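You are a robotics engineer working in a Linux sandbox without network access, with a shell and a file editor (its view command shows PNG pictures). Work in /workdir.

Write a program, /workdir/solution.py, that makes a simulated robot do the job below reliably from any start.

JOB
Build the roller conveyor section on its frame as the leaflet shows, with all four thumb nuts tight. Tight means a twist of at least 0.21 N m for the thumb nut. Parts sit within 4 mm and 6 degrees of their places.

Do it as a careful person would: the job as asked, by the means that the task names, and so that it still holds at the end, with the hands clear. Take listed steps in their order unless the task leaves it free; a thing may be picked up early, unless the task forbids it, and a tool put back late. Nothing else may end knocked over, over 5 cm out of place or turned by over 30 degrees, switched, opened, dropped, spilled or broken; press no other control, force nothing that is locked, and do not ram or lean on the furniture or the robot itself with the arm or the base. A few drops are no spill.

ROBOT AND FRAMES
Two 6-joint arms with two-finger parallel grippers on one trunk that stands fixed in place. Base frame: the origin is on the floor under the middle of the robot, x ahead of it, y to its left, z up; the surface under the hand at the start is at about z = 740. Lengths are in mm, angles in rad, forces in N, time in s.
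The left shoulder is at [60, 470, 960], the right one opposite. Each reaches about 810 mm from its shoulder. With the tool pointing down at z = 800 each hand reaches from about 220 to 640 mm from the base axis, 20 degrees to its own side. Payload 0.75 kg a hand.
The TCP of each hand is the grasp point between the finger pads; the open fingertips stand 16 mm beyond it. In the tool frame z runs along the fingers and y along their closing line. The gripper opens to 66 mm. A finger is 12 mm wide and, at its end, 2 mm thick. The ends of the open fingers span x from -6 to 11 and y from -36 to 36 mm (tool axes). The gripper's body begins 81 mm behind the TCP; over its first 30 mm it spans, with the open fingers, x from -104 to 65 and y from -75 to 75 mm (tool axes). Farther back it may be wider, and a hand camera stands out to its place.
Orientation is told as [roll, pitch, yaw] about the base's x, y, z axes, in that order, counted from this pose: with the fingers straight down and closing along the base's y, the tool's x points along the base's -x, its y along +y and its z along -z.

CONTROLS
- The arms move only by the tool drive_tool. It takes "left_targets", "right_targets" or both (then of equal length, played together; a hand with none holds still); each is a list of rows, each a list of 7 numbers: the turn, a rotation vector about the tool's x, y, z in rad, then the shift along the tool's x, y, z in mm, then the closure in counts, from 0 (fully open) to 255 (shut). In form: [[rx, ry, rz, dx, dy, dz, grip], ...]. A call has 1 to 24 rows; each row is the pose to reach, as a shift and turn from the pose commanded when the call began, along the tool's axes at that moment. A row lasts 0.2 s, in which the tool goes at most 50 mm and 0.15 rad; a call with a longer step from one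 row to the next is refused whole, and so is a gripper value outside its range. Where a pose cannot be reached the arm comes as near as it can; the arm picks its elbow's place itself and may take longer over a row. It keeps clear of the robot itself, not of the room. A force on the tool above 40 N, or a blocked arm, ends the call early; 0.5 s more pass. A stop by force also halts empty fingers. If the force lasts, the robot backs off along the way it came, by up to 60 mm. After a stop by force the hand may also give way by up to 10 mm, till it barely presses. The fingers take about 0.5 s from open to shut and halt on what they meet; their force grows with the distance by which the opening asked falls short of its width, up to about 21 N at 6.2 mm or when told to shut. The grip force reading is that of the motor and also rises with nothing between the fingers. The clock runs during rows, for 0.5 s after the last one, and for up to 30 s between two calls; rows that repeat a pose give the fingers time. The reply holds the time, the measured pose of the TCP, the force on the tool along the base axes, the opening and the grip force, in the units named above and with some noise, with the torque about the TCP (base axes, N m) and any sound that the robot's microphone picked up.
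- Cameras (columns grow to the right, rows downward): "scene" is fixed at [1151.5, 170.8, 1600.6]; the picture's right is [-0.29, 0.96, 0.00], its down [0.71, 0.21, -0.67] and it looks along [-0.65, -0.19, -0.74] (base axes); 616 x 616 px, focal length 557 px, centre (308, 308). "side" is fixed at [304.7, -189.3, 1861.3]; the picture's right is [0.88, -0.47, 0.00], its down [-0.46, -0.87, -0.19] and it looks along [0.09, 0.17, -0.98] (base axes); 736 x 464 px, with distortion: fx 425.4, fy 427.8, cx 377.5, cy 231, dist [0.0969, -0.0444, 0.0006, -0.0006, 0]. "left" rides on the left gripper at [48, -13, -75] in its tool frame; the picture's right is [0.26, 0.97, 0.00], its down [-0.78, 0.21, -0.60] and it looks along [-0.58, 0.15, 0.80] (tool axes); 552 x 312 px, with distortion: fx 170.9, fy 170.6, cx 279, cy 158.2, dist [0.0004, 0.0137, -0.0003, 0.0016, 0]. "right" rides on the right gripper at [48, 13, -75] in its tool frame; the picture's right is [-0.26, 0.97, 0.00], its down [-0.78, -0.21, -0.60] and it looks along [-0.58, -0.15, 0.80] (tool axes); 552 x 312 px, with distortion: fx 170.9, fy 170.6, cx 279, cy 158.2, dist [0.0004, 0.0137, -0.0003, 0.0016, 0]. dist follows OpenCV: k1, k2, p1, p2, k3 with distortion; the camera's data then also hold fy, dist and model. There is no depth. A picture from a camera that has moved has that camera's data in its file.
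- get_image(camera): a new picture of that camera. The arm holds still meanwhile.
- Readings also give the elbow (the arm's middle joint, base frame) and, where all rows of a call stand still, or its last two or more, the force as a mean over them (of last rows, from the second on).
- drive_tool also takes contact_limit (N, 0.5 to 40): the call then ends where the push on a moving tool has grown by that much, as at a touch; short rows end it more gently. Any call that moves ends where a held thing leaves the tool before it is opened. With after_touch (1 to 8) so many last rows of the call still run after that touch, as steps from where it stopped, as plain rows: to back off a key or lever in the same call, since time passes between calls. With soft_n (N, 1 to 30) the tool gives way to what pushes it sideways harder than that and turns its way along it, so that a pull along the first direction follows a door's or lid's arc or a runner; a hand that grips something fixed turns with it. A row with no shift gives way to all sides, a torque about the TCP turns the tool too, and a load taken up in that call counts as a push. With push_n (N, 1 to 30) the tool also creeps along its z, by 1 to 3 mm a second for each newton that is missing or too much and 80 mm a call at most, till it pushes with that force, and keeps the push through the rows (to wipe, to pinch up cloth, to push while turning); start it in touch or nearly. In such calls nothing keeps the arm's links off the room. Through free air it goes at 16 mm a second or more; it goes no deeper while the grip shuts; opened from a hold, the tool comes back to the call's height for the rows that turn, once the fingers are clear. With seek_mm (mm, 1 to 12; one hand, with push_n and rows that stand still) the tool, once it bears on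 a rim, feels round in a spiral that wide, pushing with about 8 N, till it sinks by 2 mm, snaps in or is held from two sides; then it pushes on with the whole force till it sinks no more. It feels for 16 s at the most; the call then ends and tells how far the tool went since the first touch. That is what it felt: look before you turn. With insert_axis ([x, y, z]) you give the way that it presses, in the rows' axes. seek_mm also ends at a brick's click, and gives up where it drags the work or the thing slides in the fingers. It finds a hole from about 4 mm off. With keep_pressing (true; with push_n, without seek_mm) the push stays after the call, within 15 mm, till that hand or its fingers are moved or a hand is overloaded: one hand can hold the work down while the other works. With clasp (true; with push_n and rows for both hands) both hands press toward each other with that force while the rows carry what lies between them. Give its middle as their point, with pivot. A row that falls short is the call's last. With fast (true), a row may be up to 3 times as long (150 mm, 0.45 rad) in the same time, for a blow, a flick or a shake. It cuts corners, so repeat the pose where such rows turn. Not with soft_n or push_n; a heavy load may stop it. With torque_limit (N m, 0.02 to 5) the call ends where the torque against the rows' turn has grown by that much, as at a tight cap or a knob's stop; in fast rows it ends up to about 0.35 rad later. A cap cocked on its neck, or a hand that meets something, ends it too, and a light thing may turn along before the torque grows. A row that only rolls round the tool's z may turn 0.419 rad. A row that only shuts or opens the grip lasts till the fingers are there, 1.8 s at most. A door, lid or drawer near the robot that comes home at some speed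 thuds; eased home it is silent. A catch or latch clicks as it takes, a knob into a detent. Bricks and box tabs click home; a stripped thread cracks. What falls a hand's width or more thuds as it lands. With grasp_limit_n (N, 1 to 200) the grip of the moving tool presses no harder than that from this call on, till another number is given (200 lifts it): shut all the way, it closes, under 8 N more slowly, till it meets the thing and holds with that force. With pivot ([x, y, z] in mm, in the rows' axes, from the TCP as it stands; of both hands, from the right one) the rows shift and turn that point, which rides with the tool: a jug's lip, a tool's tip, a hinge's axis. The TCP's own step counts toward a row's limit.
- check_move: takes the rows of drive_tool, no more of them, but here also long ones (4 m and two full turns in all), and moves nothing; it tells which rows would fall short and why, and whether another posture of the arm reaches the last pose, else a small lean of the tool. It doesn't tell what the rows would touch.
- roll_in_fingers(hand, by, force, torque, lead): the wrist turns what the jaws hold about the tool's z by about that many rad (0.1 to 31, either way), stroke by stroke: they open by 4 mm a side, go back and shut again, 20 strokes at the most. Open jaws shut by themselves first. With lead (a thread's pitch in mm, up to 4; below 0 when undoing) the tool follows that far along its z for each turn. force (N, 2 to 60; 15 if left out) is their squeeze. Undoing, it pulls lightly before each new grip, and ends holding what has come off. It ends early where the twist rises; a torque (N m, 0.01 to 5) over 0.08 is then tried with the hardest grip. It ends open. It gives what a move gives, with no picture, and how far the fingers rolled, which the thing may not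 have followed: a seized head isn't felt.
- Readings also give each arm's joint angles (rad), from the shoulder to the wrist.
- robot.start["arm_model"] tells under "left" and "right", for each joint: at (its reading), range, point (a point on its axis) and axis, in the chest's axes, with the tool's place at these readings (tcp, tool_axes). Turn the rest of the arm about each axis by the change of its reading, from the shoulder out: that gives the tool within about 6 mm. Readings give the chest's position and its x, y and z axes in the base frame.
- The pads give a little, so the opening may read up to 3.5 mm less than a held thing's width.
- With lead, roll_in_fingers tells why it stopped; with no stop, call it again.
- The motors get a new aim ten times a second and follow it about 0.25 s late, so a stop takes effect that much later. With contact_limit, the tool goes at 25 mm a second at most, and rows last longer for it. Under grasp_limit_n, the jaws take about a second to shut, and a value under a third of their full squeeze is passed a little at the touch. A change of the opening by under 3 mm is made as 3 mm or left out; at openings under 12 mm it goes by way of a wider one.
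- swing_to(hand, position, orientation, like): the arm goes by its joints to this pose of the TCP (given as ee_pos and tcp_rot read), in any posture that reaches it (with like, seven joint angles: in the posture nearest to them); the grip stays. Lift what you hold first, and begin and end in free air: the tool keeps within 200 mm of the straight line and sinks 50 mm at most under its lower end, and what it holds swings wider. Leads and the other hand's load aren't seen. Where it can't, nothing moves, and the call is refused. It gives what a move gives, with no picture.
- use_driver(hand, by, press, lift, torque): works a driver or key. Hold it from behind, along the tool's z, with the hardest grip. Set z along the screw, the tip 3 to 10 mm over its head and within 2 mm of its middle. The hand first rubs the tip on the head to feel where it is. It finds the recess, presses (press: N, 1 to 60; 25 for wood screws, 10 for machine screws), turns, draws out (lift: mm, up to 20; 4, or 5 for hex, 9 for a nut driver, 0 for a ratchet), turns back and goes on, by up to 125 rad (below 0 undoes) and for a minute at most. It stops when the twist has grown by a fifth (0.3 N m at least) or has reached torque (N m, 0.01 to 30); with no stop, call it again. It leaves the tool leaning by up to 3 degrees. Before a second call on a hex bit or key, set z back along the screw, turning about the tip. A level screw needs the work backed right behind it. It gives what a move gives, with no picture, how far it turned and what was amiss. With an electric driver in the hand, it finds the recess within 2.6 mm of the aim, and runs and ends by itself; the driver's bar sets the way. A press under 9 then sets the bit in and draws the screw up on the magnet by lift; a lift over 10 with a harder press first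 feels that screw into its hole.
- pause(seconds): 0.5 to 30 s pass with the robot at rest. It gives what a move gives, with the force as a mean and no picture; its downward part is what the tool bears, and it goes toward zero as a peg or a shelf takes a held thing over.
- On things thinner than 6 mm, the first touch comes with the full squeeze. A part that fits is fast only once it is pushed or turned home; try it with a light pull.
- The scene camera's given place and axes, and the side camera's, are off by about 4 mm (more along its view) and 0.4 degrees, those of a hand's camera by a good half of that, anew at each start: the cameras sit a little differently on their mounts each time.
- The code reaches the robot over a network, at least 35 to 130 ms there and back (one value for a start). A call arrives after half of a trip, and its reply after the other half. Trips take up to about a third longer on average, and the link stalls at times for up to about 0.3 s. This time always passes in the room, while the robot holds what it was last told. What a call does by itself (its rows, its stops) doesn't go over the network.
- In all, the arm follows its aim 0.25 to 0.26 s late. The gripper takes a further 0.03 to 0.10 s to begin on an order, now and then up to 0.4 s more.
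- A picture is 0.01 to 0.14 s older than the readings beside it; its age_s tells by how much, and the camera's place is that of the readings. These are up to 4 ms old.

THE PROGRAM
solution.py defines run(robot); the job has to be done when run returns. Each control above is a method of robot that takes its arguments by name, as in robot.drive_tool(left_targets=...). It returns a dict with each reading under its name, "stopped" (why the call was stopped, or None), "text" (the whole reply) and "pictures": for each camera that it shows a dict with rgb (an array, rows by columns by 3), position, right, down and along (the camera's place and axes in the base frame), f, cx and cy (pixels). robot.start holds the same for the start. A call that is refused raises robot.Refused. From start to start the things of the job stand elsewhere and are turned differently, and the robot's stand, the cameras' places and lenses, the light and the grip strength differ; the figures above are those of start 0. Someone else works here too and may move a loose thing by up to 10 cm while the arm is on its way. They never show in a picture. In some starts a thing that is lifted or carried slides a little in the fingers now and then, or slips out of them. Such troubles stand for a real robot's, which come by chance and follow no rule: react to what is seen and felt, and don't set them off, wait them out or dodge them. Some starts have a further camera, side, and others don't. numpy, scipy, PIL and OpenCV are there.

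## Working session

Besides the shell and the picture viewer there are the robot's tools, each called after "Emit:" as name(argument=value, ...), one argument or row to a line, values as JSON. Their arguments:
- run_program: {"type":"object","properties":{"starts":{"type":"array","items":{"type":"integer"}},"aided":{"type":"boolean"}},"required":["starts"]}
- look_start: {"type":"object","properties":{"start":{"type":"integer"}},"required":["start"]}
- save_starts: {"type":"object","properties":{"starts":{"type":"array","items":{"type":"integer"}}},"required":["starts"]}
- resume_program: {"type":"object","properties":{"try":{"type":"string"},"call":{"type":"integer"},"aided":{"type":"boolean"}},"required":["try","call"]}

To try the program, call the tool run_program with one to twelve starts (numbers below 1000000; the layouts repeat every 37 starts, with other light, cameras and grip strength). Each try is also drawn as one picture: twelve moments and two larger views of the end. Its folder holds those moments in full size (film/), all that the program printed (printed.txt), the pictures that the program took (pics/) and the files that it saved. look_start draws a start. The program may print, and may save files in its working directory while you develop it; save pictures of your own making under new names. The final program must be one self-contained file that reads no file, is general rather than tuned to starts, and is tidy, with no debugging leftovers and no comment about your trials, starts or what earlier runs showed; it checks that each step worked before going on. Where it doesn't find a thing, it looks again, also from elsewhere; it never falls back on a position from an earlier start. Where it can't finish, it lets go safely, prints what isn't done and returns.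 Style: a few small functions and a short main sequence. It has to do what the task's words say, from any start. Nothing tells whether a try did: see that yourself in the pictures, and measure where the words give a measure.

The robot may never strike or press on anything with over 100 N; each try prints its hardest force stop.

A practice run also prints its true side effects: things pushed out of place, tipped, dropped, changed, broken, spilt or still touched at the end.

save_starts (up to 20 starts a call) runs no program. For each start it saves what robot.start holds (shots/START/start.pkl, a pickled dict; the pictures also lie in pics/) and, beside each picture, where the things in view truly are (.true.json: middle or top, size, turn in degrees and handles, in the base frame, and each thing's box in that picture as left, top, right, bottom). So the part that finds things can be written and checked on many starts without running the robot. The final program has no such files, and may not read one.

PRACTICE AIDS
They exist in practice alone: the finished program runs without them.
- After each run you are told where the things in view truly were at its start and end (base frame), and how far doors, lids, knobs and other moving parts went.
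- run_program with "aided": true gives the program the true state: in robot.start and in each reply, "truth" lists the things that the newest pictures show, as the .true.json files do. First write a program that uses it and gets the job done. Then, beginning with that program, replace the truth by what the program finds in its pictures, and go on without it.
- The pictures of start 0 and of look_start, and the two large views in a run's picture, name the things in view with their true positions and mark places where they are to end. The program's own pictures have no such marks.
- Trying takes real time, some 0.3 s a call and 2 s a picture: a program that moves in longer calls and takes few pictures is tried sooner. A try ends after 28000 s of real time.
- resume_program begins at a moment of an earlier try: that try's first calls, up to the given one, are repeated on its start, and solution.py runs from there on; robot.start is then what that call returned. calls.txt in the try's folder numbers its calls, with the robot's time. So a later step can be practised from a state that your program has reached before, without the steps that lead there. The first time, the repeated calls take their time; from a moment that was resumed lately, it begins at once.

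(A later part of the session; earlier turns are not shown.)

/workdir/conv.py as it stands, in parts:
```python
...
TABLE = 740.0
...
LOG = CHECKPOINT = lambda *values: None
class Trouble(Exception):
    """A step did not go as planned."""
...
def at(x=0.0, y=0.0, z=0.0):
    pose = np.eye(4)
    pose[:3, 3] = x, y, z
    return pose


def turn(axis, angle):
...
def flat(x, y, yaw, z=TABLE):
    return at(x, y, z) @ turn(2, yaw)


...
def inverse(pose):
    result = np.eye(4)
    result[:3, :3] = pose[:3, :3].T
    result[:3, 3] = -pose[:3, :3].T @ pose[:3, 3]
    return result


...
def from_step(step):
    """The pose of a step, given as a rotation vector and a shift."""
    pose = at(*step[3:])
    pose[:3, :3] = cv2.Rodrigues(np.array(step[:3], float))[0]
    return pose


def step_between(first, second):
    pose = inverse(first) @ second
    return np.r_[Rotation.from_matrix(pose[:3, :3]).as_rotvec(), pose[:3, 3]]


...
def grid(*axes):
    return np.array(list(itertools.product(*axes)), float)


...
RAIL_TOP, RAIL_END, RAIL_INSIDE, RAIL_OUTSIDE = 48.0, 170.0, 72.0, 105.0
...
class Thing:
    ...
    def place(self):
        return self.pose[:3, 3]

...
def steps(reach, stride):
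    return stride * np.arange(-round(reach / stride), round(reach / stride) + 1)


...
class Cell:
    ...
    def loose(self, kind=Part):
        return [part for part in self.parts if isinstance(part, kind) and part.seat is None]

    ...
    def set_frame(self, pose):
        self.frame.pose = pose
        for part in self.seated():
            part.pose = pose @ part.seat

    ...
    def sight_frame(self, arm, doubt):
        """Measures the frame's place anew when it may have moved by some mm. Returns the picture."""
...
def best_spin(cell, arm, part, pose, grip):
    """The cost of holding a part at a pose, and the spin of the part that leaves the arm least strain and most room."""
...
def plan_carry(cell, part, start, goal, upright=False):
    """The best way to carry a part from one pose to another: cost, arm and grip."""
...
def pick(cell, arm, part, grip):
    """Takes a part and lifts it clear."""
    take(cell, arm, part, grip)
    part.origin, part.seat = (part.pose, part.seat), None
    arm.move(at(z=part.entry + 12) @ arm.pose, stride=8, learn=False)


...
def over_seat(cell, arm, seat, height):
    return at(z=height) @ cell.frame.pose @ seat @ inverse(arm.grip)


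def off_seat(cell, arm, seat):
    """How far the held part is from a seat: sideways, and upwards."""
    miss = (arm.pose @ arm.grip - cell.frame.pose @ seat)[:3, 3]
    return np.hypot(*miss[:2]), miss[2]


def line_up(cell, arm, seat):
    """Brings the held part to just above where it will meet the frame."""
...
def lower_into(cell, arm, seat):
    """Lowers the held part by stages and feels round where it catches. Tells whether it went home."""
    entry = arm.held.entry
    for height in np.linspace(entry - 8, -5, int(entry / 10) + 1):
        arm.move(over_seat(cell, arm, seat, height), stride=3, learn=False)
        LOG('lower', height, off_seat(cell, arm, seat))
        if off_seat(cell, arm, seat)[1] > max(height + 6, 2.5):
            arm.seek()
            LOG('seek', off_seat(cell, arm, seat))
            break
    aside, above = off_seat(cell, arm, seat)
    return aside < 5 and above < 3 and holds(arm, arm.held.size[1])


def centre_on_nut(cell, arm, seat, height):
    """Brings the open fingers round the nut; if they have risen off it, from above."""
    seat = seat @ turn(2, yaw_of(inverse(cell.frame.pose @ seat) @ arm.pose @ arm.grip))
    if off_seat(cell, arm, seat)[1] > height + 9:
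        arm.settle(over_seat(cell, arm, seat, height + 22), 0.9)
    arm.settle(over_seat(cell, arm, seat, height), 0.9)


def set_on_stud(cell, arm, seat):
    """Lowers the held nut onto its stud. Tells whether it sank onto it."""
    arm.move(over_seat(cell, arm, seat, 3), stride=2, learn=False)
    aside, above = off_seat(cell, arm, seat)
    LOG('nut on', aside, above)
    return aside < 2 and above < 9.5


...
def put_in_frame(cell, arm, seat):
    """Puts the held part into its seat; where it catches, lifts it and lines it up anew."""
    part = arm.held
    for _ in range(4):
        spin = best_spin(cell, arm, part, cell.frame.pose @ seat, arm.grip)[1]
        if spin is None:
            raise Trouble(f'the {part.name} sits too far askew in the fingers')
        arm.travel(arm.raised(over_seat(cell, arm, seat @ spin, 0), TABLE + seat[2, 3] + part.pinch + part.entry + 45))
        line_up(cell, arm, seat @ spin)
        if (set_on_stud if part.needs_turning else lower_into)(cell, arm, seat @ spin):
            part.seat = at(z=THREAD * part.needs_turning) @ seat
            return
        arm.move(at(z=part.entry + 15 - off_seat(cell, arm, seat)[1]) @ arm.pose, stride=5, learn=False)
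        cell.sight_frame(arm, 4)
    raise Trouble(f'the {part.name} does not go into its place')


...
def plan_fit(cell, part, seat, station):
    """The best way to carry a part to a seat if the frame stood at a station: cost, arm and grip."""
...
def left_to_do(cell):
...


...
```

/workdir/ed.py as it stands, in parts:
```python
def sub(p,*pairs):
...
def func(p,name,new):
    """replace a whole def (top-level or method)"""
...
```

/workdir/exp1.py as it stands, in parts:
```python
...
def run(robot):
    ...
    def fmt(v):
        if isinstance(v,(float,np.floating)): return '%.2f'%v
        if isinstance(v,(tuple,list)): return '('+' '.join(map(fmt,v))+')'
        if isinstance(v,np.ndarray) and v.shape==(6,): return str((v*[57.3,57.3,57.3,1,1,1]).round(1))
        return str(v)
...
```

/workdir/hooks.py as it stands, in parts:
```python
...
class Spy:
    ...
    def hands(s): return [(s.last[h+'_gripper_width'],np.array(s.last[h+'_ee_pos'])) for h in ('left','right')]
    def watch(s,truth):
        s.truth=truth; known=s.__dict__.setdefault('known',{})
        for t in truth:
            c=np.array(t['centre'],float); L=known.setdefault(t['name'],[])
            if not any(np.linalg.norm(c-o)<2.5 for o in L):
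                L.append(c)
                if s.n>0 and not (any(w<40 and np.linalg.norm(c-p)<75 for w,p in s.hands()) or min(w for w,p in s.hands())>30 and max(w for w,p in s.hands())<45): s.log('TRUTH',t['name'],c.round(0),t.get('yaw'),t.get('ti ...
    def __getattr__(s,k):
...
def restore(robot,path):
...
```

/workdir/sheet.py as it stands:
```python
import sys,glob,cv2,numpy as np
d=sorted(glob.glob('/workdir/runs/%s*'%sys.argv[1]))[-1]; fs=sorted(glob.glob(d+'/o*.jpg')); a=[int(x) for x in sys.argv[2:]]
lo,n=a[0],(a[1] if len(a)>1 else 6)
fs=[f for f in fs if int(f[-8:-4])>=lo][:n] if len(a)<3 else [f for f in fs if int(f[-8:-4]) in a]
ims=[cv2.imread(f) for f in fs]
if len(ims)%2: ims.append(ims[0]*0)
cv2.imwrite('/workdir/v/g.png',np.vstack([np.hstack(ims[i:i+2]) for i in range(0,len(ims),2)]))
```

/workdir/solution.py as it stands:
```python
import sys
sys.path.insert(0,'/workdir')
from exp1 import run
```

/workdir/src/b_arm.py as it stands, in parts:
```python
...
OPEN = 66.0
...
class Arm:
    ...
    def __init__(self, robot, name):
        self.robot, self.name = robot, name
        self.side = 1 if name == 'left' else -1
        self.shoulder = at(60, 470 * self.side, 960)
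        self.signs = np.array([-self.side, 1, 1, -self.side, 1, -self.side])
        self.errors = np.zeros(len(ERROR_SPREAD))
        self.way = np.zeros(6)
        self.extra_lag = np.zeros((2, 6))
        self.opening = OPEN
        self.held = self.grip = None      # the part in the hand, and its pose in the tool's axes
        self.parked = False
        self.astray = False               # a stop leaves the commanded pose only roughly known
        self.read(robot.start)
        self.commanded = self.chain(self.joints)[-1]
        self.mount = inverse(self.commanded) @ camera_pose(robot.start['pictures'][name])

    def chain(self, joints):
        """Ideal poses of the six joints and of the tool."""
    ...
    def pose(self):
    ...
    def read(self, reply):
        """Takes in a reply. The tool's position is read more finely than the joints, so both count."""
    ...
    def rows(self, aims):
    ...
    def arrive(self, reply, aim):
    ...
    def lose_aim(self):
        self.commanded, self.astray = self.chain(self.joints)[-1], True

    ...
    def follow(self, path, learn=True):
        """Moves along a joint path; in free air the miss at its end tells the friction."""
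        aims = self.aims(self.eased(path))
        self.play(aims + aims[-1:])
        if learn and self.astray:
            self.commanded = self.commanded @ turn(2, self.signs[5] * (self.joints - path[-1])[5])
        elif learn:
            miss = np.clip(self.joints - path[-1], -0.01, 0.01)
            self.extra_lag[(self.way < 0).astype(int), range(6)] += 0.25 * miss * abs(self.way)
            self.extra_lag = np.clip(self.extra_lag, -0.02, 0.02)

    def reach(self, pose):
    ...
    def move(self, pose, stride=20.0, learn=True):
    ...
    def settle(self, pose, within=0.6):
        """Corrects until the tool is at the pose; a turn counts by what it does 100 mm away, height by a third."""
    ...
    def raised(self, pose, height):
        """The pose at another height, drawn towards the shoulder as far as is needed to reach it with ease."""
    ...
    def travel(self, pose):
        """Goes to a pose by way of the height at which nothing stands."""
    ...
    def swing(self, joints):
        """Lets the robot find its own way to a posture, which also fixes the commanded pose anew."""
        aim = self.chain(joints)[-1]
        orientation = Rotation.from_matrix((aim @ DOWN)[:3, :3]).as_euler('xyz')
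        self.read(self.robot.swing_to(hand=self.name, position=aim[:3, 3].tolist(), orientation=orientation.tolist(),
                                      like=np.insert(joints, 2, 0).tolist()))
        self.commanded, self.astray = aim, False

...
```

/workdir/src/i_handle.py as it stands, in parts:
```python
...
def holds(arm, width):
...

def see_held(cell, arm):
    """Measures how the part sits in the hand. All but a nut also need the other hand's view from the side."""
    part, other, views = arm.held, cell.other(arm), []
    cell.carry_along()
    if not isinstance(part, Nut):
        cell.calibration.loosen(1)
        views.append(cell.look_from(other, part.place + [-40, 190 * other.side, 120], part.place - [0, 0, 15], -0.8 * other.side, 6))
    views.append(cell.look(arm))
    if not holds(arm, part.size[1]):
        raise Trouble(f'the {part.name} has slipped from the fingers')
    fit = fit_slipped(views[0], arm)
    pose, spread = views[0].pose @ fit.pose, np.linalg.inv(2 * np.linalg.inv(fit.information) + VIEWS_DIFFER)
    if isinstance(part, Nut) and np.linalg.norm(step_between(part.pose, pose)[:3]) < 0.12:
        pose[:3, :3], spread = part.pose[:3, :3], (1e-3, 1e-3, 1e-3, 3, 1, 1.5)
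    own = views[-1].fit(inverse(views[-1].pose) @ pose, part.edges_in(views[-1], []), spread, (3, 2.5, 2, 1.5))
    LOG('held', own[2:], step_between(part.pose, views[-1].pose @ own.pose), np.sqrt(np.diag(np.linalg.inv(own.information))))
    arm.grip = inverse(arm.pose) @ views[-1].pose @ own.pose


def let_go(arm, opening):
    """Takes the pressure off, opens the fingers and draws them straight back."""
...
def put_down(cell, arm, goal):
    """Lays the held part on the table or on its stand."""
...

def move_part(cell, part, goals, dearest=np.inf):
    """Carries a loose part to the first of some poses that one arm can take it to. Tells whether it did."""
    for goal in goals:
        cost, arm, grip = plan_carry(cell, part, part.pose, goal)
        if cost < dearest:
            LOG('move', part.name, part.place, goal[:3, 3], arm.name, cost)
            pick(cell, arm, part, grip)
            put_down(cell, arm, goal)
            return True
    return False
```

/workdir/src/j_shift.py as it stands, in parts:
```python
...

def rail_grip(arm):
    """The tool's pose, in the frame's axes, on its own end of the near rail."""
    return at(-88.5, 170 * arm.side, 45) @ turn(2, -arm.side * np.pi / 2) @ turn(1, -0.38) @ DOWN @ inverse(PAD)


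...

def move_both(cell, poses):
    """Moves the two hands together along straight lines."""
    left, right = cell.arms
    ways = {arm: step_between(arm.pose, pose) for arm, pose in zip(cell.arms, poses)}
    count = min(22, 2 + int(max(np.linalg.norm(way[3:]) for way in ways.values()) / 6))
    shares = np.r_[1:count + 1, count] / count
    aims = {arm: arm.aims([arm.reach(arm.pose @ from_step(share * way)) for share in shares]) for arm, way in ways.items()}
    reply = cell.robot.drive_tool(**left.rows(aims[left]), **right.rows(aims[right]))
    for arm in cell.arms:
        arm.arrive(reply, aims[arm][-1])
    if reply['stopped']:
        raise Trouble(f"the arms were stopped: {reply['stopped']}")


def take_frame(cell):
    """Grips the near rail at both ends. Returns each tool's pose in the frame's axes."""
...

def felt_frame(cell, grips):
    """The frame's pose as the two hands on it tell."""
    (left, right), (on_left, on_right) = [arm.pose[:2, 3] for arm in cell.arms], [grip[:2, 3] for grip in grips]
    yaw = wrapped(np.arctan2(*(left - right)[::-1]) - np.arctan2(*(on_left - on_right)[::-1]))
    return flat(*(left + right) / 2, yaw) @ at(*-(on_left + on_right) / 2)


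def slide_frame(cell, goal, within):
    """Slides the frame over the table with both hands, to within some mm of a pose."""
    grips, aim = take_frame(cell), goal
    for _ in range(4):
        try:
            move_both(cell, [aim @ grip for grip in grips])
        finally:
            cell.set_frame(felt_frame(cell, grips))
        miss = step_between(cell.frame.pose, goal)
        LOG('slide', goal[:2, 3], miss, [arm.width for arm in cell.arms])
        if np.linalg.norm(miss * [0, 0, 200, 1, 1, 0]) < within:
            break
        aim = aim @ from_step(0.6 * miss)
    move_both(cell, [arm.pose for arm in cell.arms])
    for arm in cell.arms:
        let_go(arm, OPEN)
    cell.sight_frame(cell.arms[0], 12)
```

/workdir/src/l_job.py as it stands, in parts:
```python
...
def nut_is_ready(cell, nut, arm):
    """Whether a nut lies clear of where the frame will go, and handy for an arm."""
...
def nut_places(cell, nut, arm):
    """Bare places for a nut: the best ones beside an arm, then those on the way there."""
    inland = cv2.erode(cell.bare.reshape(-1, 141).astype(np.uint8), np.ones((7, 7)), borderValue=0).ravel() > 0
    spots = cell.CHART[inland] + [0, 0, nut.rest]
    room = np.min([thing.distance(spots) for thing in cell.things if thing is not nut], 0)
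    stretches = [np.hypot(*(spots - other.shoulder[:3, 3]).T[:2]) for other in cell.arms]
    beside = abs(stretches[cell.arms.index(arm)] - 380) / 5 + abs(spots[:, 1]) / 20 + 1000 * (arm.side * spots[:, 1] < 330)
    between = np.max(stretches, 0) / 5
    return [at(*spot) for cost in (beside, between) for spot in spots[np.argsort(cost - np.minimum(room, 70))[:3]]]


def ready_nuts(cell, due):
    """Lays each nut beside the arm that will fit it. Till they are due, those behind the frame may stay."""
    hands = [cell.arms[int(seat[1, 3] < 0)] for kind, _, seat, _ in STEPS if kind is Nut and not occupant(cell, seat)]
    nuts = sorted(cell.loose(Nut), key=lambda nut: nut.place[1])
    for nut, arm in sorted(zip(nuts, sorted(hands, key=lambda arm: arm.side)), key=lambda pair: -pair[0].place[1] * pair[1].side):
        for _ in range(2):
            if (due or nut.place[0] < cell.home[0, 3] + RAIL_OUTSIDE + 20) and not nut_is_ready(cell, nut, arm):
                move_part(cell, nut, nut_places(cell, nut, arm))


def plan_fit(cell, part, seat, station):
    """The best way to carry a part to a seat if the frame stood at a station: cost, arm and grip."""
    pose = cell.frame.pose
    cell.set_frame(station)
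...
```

```bash
cd /workdir; ls runs/038_start39/*.pkl; grep -h "nut on" runs/038*/log.txt; cat > exp2.py <<'E'
from hooks import *
def true(robot,name,near):
    return min([t for t in robot.truth if t['name']==name],key=lambda t:np.linalg.norm(np.array(t['centre'])-near))
def run(robot):
    robot=Spy(robot); log=open('log.txt','w'); robot.log=lambda *a: None
    cell=restore(robot,'/workdir/runs/038_start39/s608.pkl')
    kind,_,seat,_=left_to_do(cell)[0]
    part=min(cell.loose(Nut),key=lambda p:p.place[1])
    cost,arm,grip=plan_fit(cell,part,seat,cell.frame.pose)
    pick(cell,arm,part,grip)
    spin = best_spin(cell, arm, part, cell.frame.pose @ seat, arm.grip)[1]; seat=seat@spin
    arm.travel(arm.raised(over_seat(cell, arm, seat, 0), TABLE + seat[2, 3] + part.pinch + part.entry + 45))
    line_up(cell,arm,seat)
    def state():
        n=true(robot,'thumb nut',arm.pose[:3,3]); f=true(robot,'conveyor frame',0)
        F=flat(*f['centre'][:2],np.radians(f['yaw']+90))
        d=np.array(n['centre'])-(F@seat)[:3,3]; m=(arm.pose@arm.grip-cell.frame.pose@seat)[:3,3]
        return 'true %s tilt %s felt %s Fz %.0f'%(d.round(1),n['tilt'],m.round(1),robot.last[arm.name+'_wrist_force'][2])
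    print(true(robot,'thumb nut',arm.pose[:3,3]),true(robot,'conveyor frame',0))
    rng=np.random.default_rng(0)
    for r in (0,0,1,1,1.5,1.5,2,2,2.5,2.5,3,3,3.5,3.5):
        a=rng.uniform(0,6.28); s=at(r*np.cos(a),r*np.sin(a))@seat
        arm.settle(over_seat(cell,arm,s,18),0.7); print('r',r,state())
        arm.move(over_seat(cell,arm,s,3),stride=2,learn=False); print('   down',state())
        th=np.linspace(0,5*np.pi,21); rad=np.r_[np.linspace(0.7,3.5,21)]
        arm.follow([arm.reach(over_seat(cell,arm,at(q*np.cos(t),q*np.sin(t))@s,3)) for q,t in zip(rad,th)]+[arm.reach(over_seat(cell,arm,s,3))],learn=False)
        print('   spiral',state())
        arm.move(at(z=14)@arm.pose,stride=3,learn=False)
E
sed -i 's/from exp1 /from exp2 /' solution.py
```

```text
runs/038_start39/s212.pkl
runs/038_start39/s241.pkl
runs/038_start39/s270.pkl
runs/038_start39/s300.pkl
runs/038_start39/s337.pkl
runs/038_start39/s374.pkl
runs/038_start39/s406.pkl
runs/038_start39/s436.pkl
runs/038_start39/s469.pkl
runs/038_start39/s536.pkl
runs/038_start39/s609.pkl
runs/038_start39/s61.pkl
553 nut on 0.66 5.72
632 nut on 0.14 8.09
540 nut on 1.05 6.33
621 nut on 0.35 6.16
706 nut on 1.48 7.67
844 nut on 1.51 5.80
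586 nut on 1.36 5.75
669 nut on 0.76 7.41
765 nut on 0.56 6.21
862 nut on 0.65 7.62
```

```bash
cd /workdir; sed -i 's/s608/s609/' exp2.py
```

```text
(no output)
```

Emit:
resume_program(
  try="038_start39",
  call=609,
  aided=true,
)

```text
start 39: the program ran to its end; ended at 1247 s after 99 calls; force stops 0; side effects: lane nut2 is still touched; picture: runs/039_start39/film.png
truly, at the start (base frame, mm): steel roller middle [393.0, 245.0, 761.0], turned 0.0 degrees; steel roller middle [501.0, 245.0, 761.0], turned 180.0 degrees; steel roller middle [549.0, 245.0, 761.0], turned 0.0 degrees; brake roller middle [445.0, 245.0, 761.0], turned 0.0 degrees; steel roller middle [653.0, 245.0, 761.0], turned 0.0 degrees; brake roller middle [601.0, 245.0, 761.0], turned 0.0 degrees; end stop middle [570.0, -415.0, 789.0], turned -90.0 degrees; guide bar middle [544.0, -286.0, 748.0], turned -1.0 degrees; guide bar middle [544.0, -354.0, 748.0], turned -177.0 degrees; thumb nut middle [333.0, 242.0, 748.0], turned 37.0 degrees; thumb nut middle [383.0, -22.0, 748.0], turned -139.0 degrees; thumb nut middle [403.0, -176.0, 748.0], turned -146.0 degrees; thumb nut middle [340.0, -199.0, 748.0], turned -173.0 degrees; conveyor frame middle [550.0, -50.0, 777.0], turned -90.0 degrees
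truly, at the end (base frame, mm): steel roller middle [386.0, -48.0, 780.0], turned 91.0 degrees; steel roller middle [386.0, 2.0, 780.0], turned -89.0 degrees; steel roller middle [388.0, -148.0, 780.0], turned -89.0 degrees; brake roller middle [385.0, -197.0, 780.0], turned -89.0 degrees; steel roller middle [385.0, 52.0, 780.0], turned -89.0 degrees; brake roller middle [387.0, -99.0, 780.0], turned 90.0 degrees; end stop middle [388.0, -235.0, 791.0], turned -89.0 degrees; guide bar middle [297.0, -83.0, 796.0], turned -89.0 degrees; guide bar middle [475.0, -82.0, 796.0], turned 90.0 degrees; thumb nut middle [426.0, 385.0, 748.0], turned 67.0 degrees; thumb nut middle [434.0, 474.0, 748.0], turned -33.0 degrees; thumb nut middle [481.0, -188.0, 837.0], turned -75.0 degrees; thumb nut middle [298.0, -194.0, 812.0], turned -152.0 degrees; conveyor frame middle [386.0, -83.0, 777.0], turned -90.0 degrees; conveyor leaflet middle [854.0, -121.0, 873.0], turned -92.0 degrees
] Fz 10
   spiral true [0.1 0.4 7.5] tilt 0 felt [-0.2  1.2  5.1] Fz 2
r 0 true [ 0.1 -1.6 19.5] tilt 0 felt [-0.6 -0.4 17.7] Fz -4
   down true [ 0.1 -0.6  7.5] tilt 0 felt [-0.6  0.5  5.3] Fz 9
   spiral true [ 0.1 -0.6  7.5] tilt 0 felt [-0.6  0.5  4.9] Fz 0
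r 1 true [ 1.1 -0.6 20.5] tilt 0 felt [ 1.3  0.1 18.3] Fz 3
   down true [ 2.1 -0.6  9.5] tilt 0 felt [1.7 0.5 7.2] Fz 16
   spiral true [ 1.1  1.4 10.5] tilt 0 felt [0.4 2.1 7.5] Fz 4
r 1 true [ 1.1 -0.6 20.5] tilt 0 felt [ 1.1  0.4 18.1] Fz 2
   down true [ 2.1 -0.6  9.5] tilt 0 felt [1.6 0.6 7.2] Fz 12
   spiral true [ 2.1  1.4 10.5] tilt 1 felt [1.4 1.9 7.4] Fz 5
r 1.5 true [ 1.1 -2.6 20.5] tilt 0 felt [ 0.5 -1.4 18.1] Fz 2
   down true [ 1.1 -2.6  9.5] tilt 0 felt [ 1.2 -1.2  7. ] Fz 14
   spiral true [ 1.1 -1.6  9.5] tilt 0 felt [ 0.5 -0.7  7.4] Fz 4
r 1.5 true [ 2.1 -2.6 20.5] tilt 0 felt [ 1.7 -1.3 18.1] Fz 0
   down true [ 1.1 -1.6  9.5] tilt 0 felt [ 0.8 -0.5  7.1] Fz 13
   spiral true [ 2.1  0.4 10.5] tilt 1 felt [1.8 1.  7.1] Fz 5
r 2 true [-1.9 -2.6 19.5] tilt 0 felt [-2.1 -1.6 17.2] Fz -0
   down true [1.  1.  7.5] tilt 0 felt [-1.6 -0.5  4.7] Fz 8
   spiral true [1.  1.  7.5] tilt 0 felt [-1.5 -0.6  4.4] Fz 2
r 2 true [ 2.   0.  21.5] tilt 0 felt [-0.6 -1.7 18.2] Fz 2
   down true [ 1.  -1.   9.5] tilt 0 felt [-0.5 -1.9  6.6] Fz 11
   spiral true [-0.9 -0.6  7.5] tilt 0 felt [-1.5 -0.6  4.1] Fz 2
r 2.5 true [-1.9 -0.6 21.5] tilt 0 felt [-2.6 -0.8 18.2] Fz -3
   down true [1.  1.  7.5] tilt 0 felt [-1.7 -0.6  4. ] Fz 8
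   spiral true [1.  1.  7.5] tilt 0 felt [-1.7 -0.5  3.7] Fz 0
r 2.5 true [ 5.   0.  21.5] tilt 0 felt [ 3. -1. 18.] Fz -0
   down true [5.  0.  9.5] tilt 0 felt [ 2.9 -1.   6. ] Fz 14
   spiral true [5.  2.  9.5] tilt 0 felt [3.  1.  6.3] Fz 6
r 3 true [ 3.  -2.  22.5] tilt 0 felt [ 1.2 -3.1 18.8] Fz -4
   down true [ 4.  -1.   9.5] tilt 0 felt [ 2.3 -2.2  6.2] Fz 12
   spiral true [3.  0.  9.5] tilt 0 felt [ 0.3 -1.1  6.3] Fz 3
r 3 true [ 6.   1.  21.5] tilt 0 felt [ 3.3  0.3 18.1] Fz -0
   down true [6.  2.  9.5] tilt 0 felt [4.1 0.5 6.1] Fz 14
   spiral true [4.  4.  9.5] tilt 0 felt [2.2 2.8 6.1] Fz 4
r 3.5 true [ 5.  -1.  22.5] tilt 0 felt [ 2.3 -2.1 18.9] Fz -2
   down true [6.  0.  9.5] tilt 0 felt [ 3.9 -1.4  6.1] Fz 12
   spiral true [6.  0.  9.5] tilt 0 felt [ 3.8 -1.7  6.3] Fz 3
r 3.5 true [ 5.   1.  20.5] tilt 0 felt [ 3.1  0.2 17.2] Fz 0
   down true [7.  3.  9.5] tilt 0 felt [4.8 1.2 6.4] Fz 9
   spiral true [ 6.   5.  10.5] tilt 1 felt [3.5 4.1 6.5] Fz 3
```

```bash
cd /workdir; ls runs/038_start40/*.pkl; grep slide runs/038_start40/log.txt runs/038_start39/log.txt runs/038_start42/log.txt | cut -c1-120; for s in 39 40 42; do grep -E "^[0-9]+ drive . (1[0-9]|2[0-9]) .*w (32|33|41|42)\." runs/038_start$s/forces.txt; done; python sheet.py 038_start40 915 4
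```

```text
runs/038_start40/s226.pkl
runs/038_start40/s258.pkl
runs/038_start40/s289.pkl
runs/038_start40/s322.pkl
runs/038_start40/s354.pkl
runs/038_start40/s384.pkl
runs/038_start40/s418.pkl
runs/038_start40/s450.pkl
runs/038_start40/s520.pkl
runs/038_start40/s605.pkl
runs/038_start40/s61.pkl
runs/038_start40/s683.pkl
runs/038_start40/s780.pkl
runs/038_start40/s914.pkl
runs/038_start40/s979.pkl
runs/038_start40/log.txt:182 slide [385.  84.] [ 0.   0.  -0.  -2.3  0.7  0. ] (32.80 33.00)
runs/038_start40/log.txt:183 slide [385.  84.] [0.  0.  0.  0.5 0.3 0. ] (32.80 33.00)
runs/038_start40/log.txt:473 slide [385. -78.] [ 0.   0.  -0.  -1.6 -4.1  0. ] (32.80 32.80)
runs/038_start40/log.txt:474 slide [385. -78.] [ 0.   0.  -0.  -0.4 -0.7  0. ] (32.80 32.80)
runs/038_start40/log.txt:803 slide [385.   0.] [0.  0.  0.  0.5 4.  0. ] (32.80 41.80)
runs/038_start40/log.txt:804 slide [385.   0.] [ 0.   0.   0.1  0.5 -0.1  0. ] (32.80 41.80)
runs/038_start40/log.txt:1004 slide [502.51  46.16] [ 0.   0.  -0.1  8.   2.2  0. ] (33.00 33.00)
runs/038_start39/log.txt:162 slide [385. -24.] [ 0.   0.   0.3 -3.8  0.   0. ] (32.90 32.90)
runs/038_start39/log.txt:163 slide [385. -24.] [ 0.   0.   0.2 -0.9 -0.1  0. ] (32.90 32.90)
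runs/038_start39/log.txt:489 slide [385. -90.] [ 0.   0.  -0.2 -0.3 -4.6  0. ] (32.90 32.90)
runs/038_start39/log.txt:490 slide [385. -90.] [ 0.   0.  -0.2  0.  -1.1  0. ] (32.90 32.90)
runs/038_start39/log.txt:901 slide [550.55 -58.19] [ 0.   0.  -0.2  9.5  2.5  0. ] (32.90 32.90)
runs/038_start42/log.txt:143 slide [385.  90.] [ 0.   0.  -0.1 -3.9  0.9  0. ] (32.80 33.00)
runs/038_start42/log.txt:144 slide [385.  90.] [ 0.   0.  -0.   0.1 -0.2  0. ] (33.00 32.80)
runs/038_start42/log.txt:394 slide [385.  42.] [ 0.   0.  -0.5 -1.6 -3.3  0. ] (33.00 32.80)
runs/038_start42/log.txt:395 slide [385.  42.] [ 0.   0.  -0.2 -1.1 -1.5  0. ] (33.00 32.80)
runs/038_start42/log.txt:502 slide [385.   0.] [ 0.   0.  -0.3  0.1 -3.1  0. ] (32.80 33.00)
runs/038_start42/log.txt:503 slide [385.   0.] [ 0.   0.  -0.3  0.3 -1.9  0. ] (33.00 32.80)
runs/038_start42/log.txt:504 slide [385.   0.] [ 0.   0.  -0.2  0.1 -1.2  0. ] (33.00 32.80)
runs/038_start42/log.txt:1143 slide [509.4   53.01] [0.  0.  0.7 8.5 4.6 0. ] (33.00 33.00)
162 drive l 23 p [292. 148. 787.] F [12. -7. -1.] M [ 0.2  0.3 -0.2] w 32.9 q [ 0.83  0.38  2.11  0.55  0.46 -1.35]
162 drive r 23 p [ 302. -186.  794.] F [10.  4.  0.] M [-0.2 -0.1 -0. ] w 32.9 q [ 0.72  0.31  2.24  0.74  0.41 -1.54]
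489 drive l 14 p [289.  87. 788.] F [-10.  19.   8.] M [-0.3 -0.6  0.3] w 32.9 q [ 0.95  0.48  1.92  0.38  0.52 -1.07]
489 drive r 14 p [ 302. -250.  794.] F [14. 14. -9.] M [0.2 0.4 0.2] w 32.9 q [ 0.54  0.23  2.38  0.85  0.44 -1.84]
901 drive l 23 p [447. 114. 788.] F [-22.  11.   7.] M [-0.2 -0.5  0.4] w 32.9 q [ 0.65  0.72  1.44  0.34  0.84 -1.27]
901 drive r 23 p [ 455. -222.  792.] F [-26. -12.  10.] M [ 0.1 -0.3 -0.2] w 32.9 q [ 0.42  0.57  1.74  0.52  0.75 -1.57]
182 drive l 23 p [293. 252. 794.] F [11. -6. -3.] M [ 0.   0.3 -0.2] w 32.8 q [ 0.55  0.23  2.37  0.76  0.49 -1.77]
182 drive r 23 p [295. -80. 790.] F [ 9.  8. -8.] M [-0.2  0.2  0. ] w 33.0 q [ 0.95  0.48  1.93  0.44  0.45 -1.06]
473 drive l 23 p [294.  99. 793.] F [-10.  20.   9.] M [-0.1 -0.3  0.3] w 32.8 q [ 0.9   0.46  1.95  0.46  0.54 -1.12]
473 drive r 23 p [ 296. -241.  792.] F [10. 12. -8.] M [-0.  -0.3 -0. ] w 32.8 q [ 0.6   0.24  2.37  0.79  0.41 -1.76]
803 drive l 15 p [290. 166. 794.] F [ 11. -18.  -7.] M [ 0.1  0.4 -0.3] w 32.8 q [ 0.78  0.34  2.18  0.65  0.47 -1.43]
803 drive r 15 p [ 297. -168.  791.] F [-10. -20.  14.] M [ 0.1 -0.5 -0.2] w 41.8 q [ 0.78  0.34  2.19  0.64  0.42 -1.42]
934 drive l 23 p [297. 173. 793.] F [7. 2. 4.] M [-0.   0.1 -0.1] w 33.0 q [ 0.74  0.35  2.16  0.65  0.52 -1.48]
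934 drive r 23 p [ 300. -160.  789.] F [ 8.  6. -0.] M [-0.1  0.3  0.1] w 42.0 q [ 0.78  0.37  2.15  0.62  0.44 -1.4 ]
1004 drive l 23 p [402. 216. 792.] F [-20.   4.   8.] M [-0.  -0.6  0.3] w 33.0 q [ 0.48  0.48  1.9   0.54  0.71 -1.59]
1004 drive r 23 p [ 402. -118.  788.] F [-24. -18.  10.] M [ 0.1 -0.7 -0.4] w 33.0 q [ 0.7   0.6   1.69  0.43  0.67 -1.25]
143 drive l 23 p [299. 258. 797.] F [13. -8. -3.] M [-0.2  0.1 -0.2] w 32.8 q [ 0.5   0.22  2.4   0.91  0.48 -1.82]
143 drive r 23 p [296. -88. 795.] F [11.  9. -5.] M [-0.3  0.3  0.2] w 33.0 q [ 0.91  0.47  1.93  0.52  0.52 -1.06]
394 drive l 11 p [294. 214. 798.] F [-11.  17.  15.] M [0.1 0.  0.1] w 33.0 q [ 0.63  0.26  2.31  0.83  0.48 -1.61]
394 drive r 11 p [ 295. -130.  796.] F [ 12.  18. -12.] M [0.  0.4 0.3] w 32.8 q [ 0.83  0.39  2.07  0.63  0.49 -1.25]
502 drive l 10 p [294. 174. 798.] F [-12.  14.   8.] M [-0.  -0.3  0.3] w 32.8 q [ 0.74  0.32  2.21  0.75  0.47 -1.42]
502 drive r 10 p [ 292. -171.  795.] F [13. 17. -8.] M [0.  0.4 0.3] w 33.0 q [ 0.75  0.33  2.2   0.72  0.47 -1.42]
1143 drive l 23 p [412. 218. 799.] F [-19.   4.   5.] M [-0.  -0.7  0.4] w 33.0 q [ 0.44  0.48  1.91  0.65  0.71 -1.58]
1143 drive r 23 p [ 405. -125.  792.] F [-25. -18.   8.] M [ 0.1 -0.6 -0.6] w 33.0 q [ 0.65  0.61  1.66  0.49  0.76 -1.23]
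```

View /workdir/v/g.png

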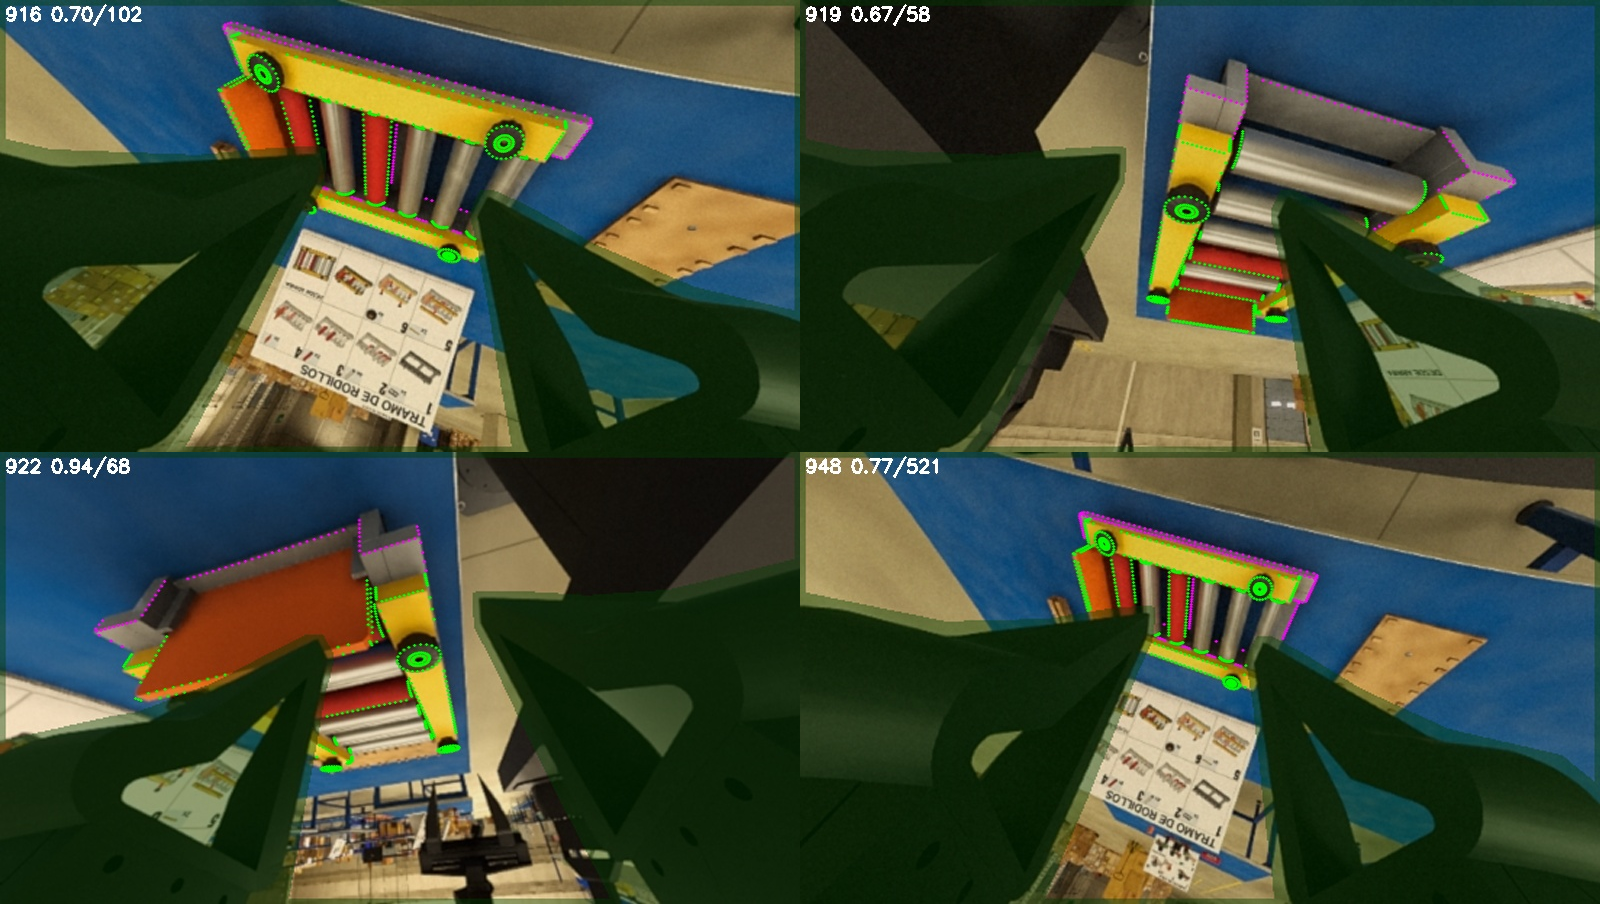

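```bash
cd /workdir; python - <<'E'
from ed import *
sub('b_arm.py',("        self.astray = False               # a stop leaves the commanded pose only roughly known\n",
"        self.astray = 0.0                 # after a stop: the share of a miss that is put down to the commanded pose\n"),
("self.chain(self.joints)[-1], True","self.chain(self.joints)[-1], 0.7"),
("self.commanded, self.astray = aim, False","self.commanded, self.astray = aim, 0.0"),
("""            self.commanded = self.commanded @ turn(2, self.signs[5] * (self.joints - path[-1])[5])
""","""            self.commanded = self.commanded @ from_step(self.astray * step_between(self.chain(path[-1])[-1], self.chain(self.joints)[-1]))
            self.astray *= 0.6
"""))
func('k_fit.py','off_seat','''
def off_seat(cell, arm, seat):
    """The held part's offset from a seat."""
    return (arm.pose @ arm.grip - cell.frame.pose @ seat)[:3, 3]
''')
sub('k_fit.py',("if off_seat(cell, arm, seat)[1] > max(height + 6, 2.5):","if off_seat(cell, arm, seat)[2] > max(height + 6, 2.5):"),
("""    aside, above = off_seat(cell, arm, seat)
    return aside < 5 and above < 3 and""","""    x, y, z = off_seat(cell, arm, seat)
    return np.hypot(x, y) < 5 and z < 3 and"""),
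("if off_seat(cell, arm, seat)[1] > height + 9:","if off_seat(cell, arm, seat)[2] > height + 9:"),
("15 - off_seat(cell, arm, seat)[1])","15 - off_seat(cell, arm, seat)[2])"))
func('k_fit.py','set_on_stud','''
def touch_stud(cell, arm, seat, aim):
    """Lifts the held nut and sets it down again, aside from its stud's axis by (x, y). Returns its offset from the seat."""
    x, y, _ = off_seat(cell, arm, seat)
    way = [at(x, y, 15), at(*aim, 16)] + [at(*aim, z) for z in (16, 13, 10, 7, 4, 1)]
    arm.follow([arm.reach(shift @ over_seat(cell, arm, seat, 0)) for shift in way], learn=False)
    LOG('touch', aim, off_seat(cell, arm, seat))
    return off_seat(cell, arm, seat)


def set_on_stud(cell, arm, seat):
    """Feels the stud's top with the held nut, then tries the likeliest places till it sinks lower. Tells whether it did."""
    beside = np.array([[0, 5.5], [0, -5.5]])
    touches = np.array([touch_stud(cell, arm, seat, aim) for aim in beside])
    top, drift = touches[:, 2].min(), touches[:, :2].mean(0)
    spots = grid(steps(5, 0.5), steps(5, 0.5))
    chance = np.exp(-(spots ** 2).sum(1) / 6)
    for _ in range(16):
        spot = spots[chance.argmax()]
        touch = touch_stud(cell, arm, seat, spot - drift)
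        if touch[2] < top - 1.3:
            return holds(arm, arm.held.size[1])
        chance *= 1 - 0.9 * np.exp(-((spots - touch[:2]) ** 2).sum(1) / 1.5)
        drift += 0.3 * (touch[:2] - spot)
    return False
''')
sub('i_handle.py',("""    see_held(cell, arm)
    tool = goal""","""    if part.stand:
        see_held(cell, arm)
    tool = goal"""))
func('i_handle.py','move_part','''
def move_part(cell, part, goals, dearest=np.inf):
    """Carries a loose part to the first of some poses that one arm can take it to at a bearable cost. Tells whether it did."""
    for goal in goals:
        cost, arm, grip = plan_carry(cell, part, part.pose, goal)
        if cost < dearest:
            LOG('move', part.name, part.place, goal[:3, 3], arm.name, cost)
            pick(cell, arm, part, grip)
            put_down(cell, arm, goal)
            return True
    return False
''')
sub('l_job.py',("""    return [at(*spot) for cost in (beside, between) for spot in spots[np.argsort(cost - np.minimum(room, 70))[:3]]]""",
"""    return [[at(*spot) for spot in spots[np.argsort(cost - np.minimum(room, 70))[:3]]] for cost in (beside, between)]"""),
("the best ones beside an arm, then those on the way there","the best ones beside an arm, and the best ones between the arms"),
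("""        for _ in range(2):
            if (due or nut.place[0] < cell.home[0, 3] + RAIL_OUTSIDE + 20) and not nut_is_ready(cell, nut, arm):
                move_part(cell, nut, nut_places(cell, nut, arm))
""","""        if (due or nut.place[0] < cell.home[0, 3] + RAIL_OUTSIDE + 20) and not nut_is_ready(cell, nut, arm):
            beside, between = nut_places(cell, nut, arm)
            if not move_part(cell, nut, beside, 8):
                if arm.side * nut.place[1] < 0:
                    move_part(cell, nut, between)
                move_part(cell, nut, beside)
"""))
sub('j_shift.py',("at(-88.5, 170 * arm.side, 45)","at(-88.5, 169 * arm.side - 3, 45)"),
("move_both(cell, [aim @ grip for grip in grips])","move_both(cell, [aim @ grip for grip in grips], EASE)"),
("    move_both(cell, [arm.pose for arm in cell.arms])\n","    move_both(cell, [cell.frame.pose @ grip for grip in grips])\n"),
("def rail_grip(arm):","EASE = 4.0                # the near rail is raised this much to slide lightly\n\n\ndef rail_grip(arm):"))
func('j_shift.py','move_both','''
def move_both(cell, poses, lift=0.0):
    """Moves the two hands together along straight lines, raised by some mm all the way."""
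    left, right = cell.arms
    ways = {arm: step_between(at(z=pose[2, 3] - arm.pose[2, 3]) @ arm.pose, pose) for arm, pose in zip(cell.arms, poses)}
    count = min(21, 2 + int(max(np.linalg.norm(way[3:]) for way in ways.values()) / 6))
    shares = np.r_[count:-1:-1, 0] / count
    aims = {arm: arm.aims([arm.reach(at(z=lift) @ pose @ inverse(from_step(ways[arm])) @ from_step((1 - share) * ways[arm])) for share in shares])
            for arm, pose in zip(cell.arms, poses)}
    reply = cell.robot.drive_tool(**left.rows(aims[left]), **right.rows(aims[right]))
    for arm in cell.arms:
        arm.arrive(reply, aims[arm][-1])
    if reply['stopped']:
        raise Trouble(f"the arms were stopped: {reply['stopped']}")
''')
func('j_shift.py','move_both','''
def move_both(cell, grips, goal):
    """Takes both hands straight from the frame's place to a pose of it, at the height of that pose all the way."""
    left, right = cell.arms
    start = at(z=goal[2, 3] - TABLE) @ cell.frame.pose
    way = step_between(start, goal)
    count = min(21, 2 + int(np.linalg.norm(way[3:]) / 6))
    poses = [start @ from_step(way * k / count) for k in (*range(count + 1), count)]
    aims = {arm: arm.aims([arm.reach(pose @ grip) for pose in poses]) for arm, grip in zip(cell.arms, grips)}
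    reply = cell.robot.drive_tool(**left.rows(aims[left]), **right.rows(aims[right]))
    for arm in cell.arms:
        arm.arrive(reply, aims[arm][-1])
    cell.set_frame(felt_frame(cell, grips))
    if reply['stopped']:
        raise Trouble(f"the arms were stopped: {reply['stopped']}")
''')
func('j_shift.py','slide_frame','''
def slide_frame(cell, goal, within):
    """Slides the frame over the table with both hands, to within some mm of a pose."""
    grips, aim = take_frame(cell), at(z=EASE) @ goal
    for _ in range(4):
        move_both(cell, grips, aim)
        miss = step_between(cell.frame.pose, goal)
        LOG('slide', goal[:2, 3], miss, [arm.width for arm in cell.arms])
        if np.linalg.norm(miss * [0, 0, 200, 1, 1, 0]) < within:
            break
        aim = aim @ from_step(0.6 * miss)
    move_both(cell, grips, cell.frame.pose)
    for arm in cell.arms:
        let_go(arm, OPEN)
    cell.sight_frame(cell.arms[0], 12)
''')
s=open('src/j_shift.py').read()
i=s.index('def felt_frame'); j=s.index('def slide_frame'); f=s[i:j]; s=s[:i]+s[j:]; s=s.replace('def move_both',f+'def move_both'); open('src/j_shift.py','w').write(s)
s=open('hooks.py').read()
s=s.replace("if s.n>0 and not (any(w<40 and np.linalg.norm(c-p)<75 for w,p in s.hands()) or","if s.n>0 and not (any(w<40 and np.linalg.norm(c-p)<75 for w,p in s.hands()) or 'leaflet' in t['name'] and len(L)==1 or")
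open('hooks.py','w').write(s)
s=open('exp1.py').read()
s=s.replace("""        if isinstance(v,np.ndarray) and v.shape==(6,)""","""        if isinstance(v,np.ndarray) and v.shape in((2,),(3,)): return str(v.round(1))
        if isinstance(v,np.ndarray) and v.shape==(6,)""")
open('exp1.py','w').write(s)
E
./build.sh; sed -i 's/from exp2 /from exp1 /' solution.py; python -c "import exp1"; cat > rep.sh <<'E'
#!/bin/bash
for d in /workdir/runs/$1_*; do echo == $d; grep -e TROUBLE -e TRUTH -e unsettled -e SOUND -e seek $d/log.txt | cut -c1-130 | head -${2:-24}; grep -e touch -e tighten $d/log.txt | awk '/touch/{n++} /tighten/{printf "touches %d; ", n; n=0} END{print ""}'; done; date
E
chmod +x rep.sh
```

```text
(no output)
```

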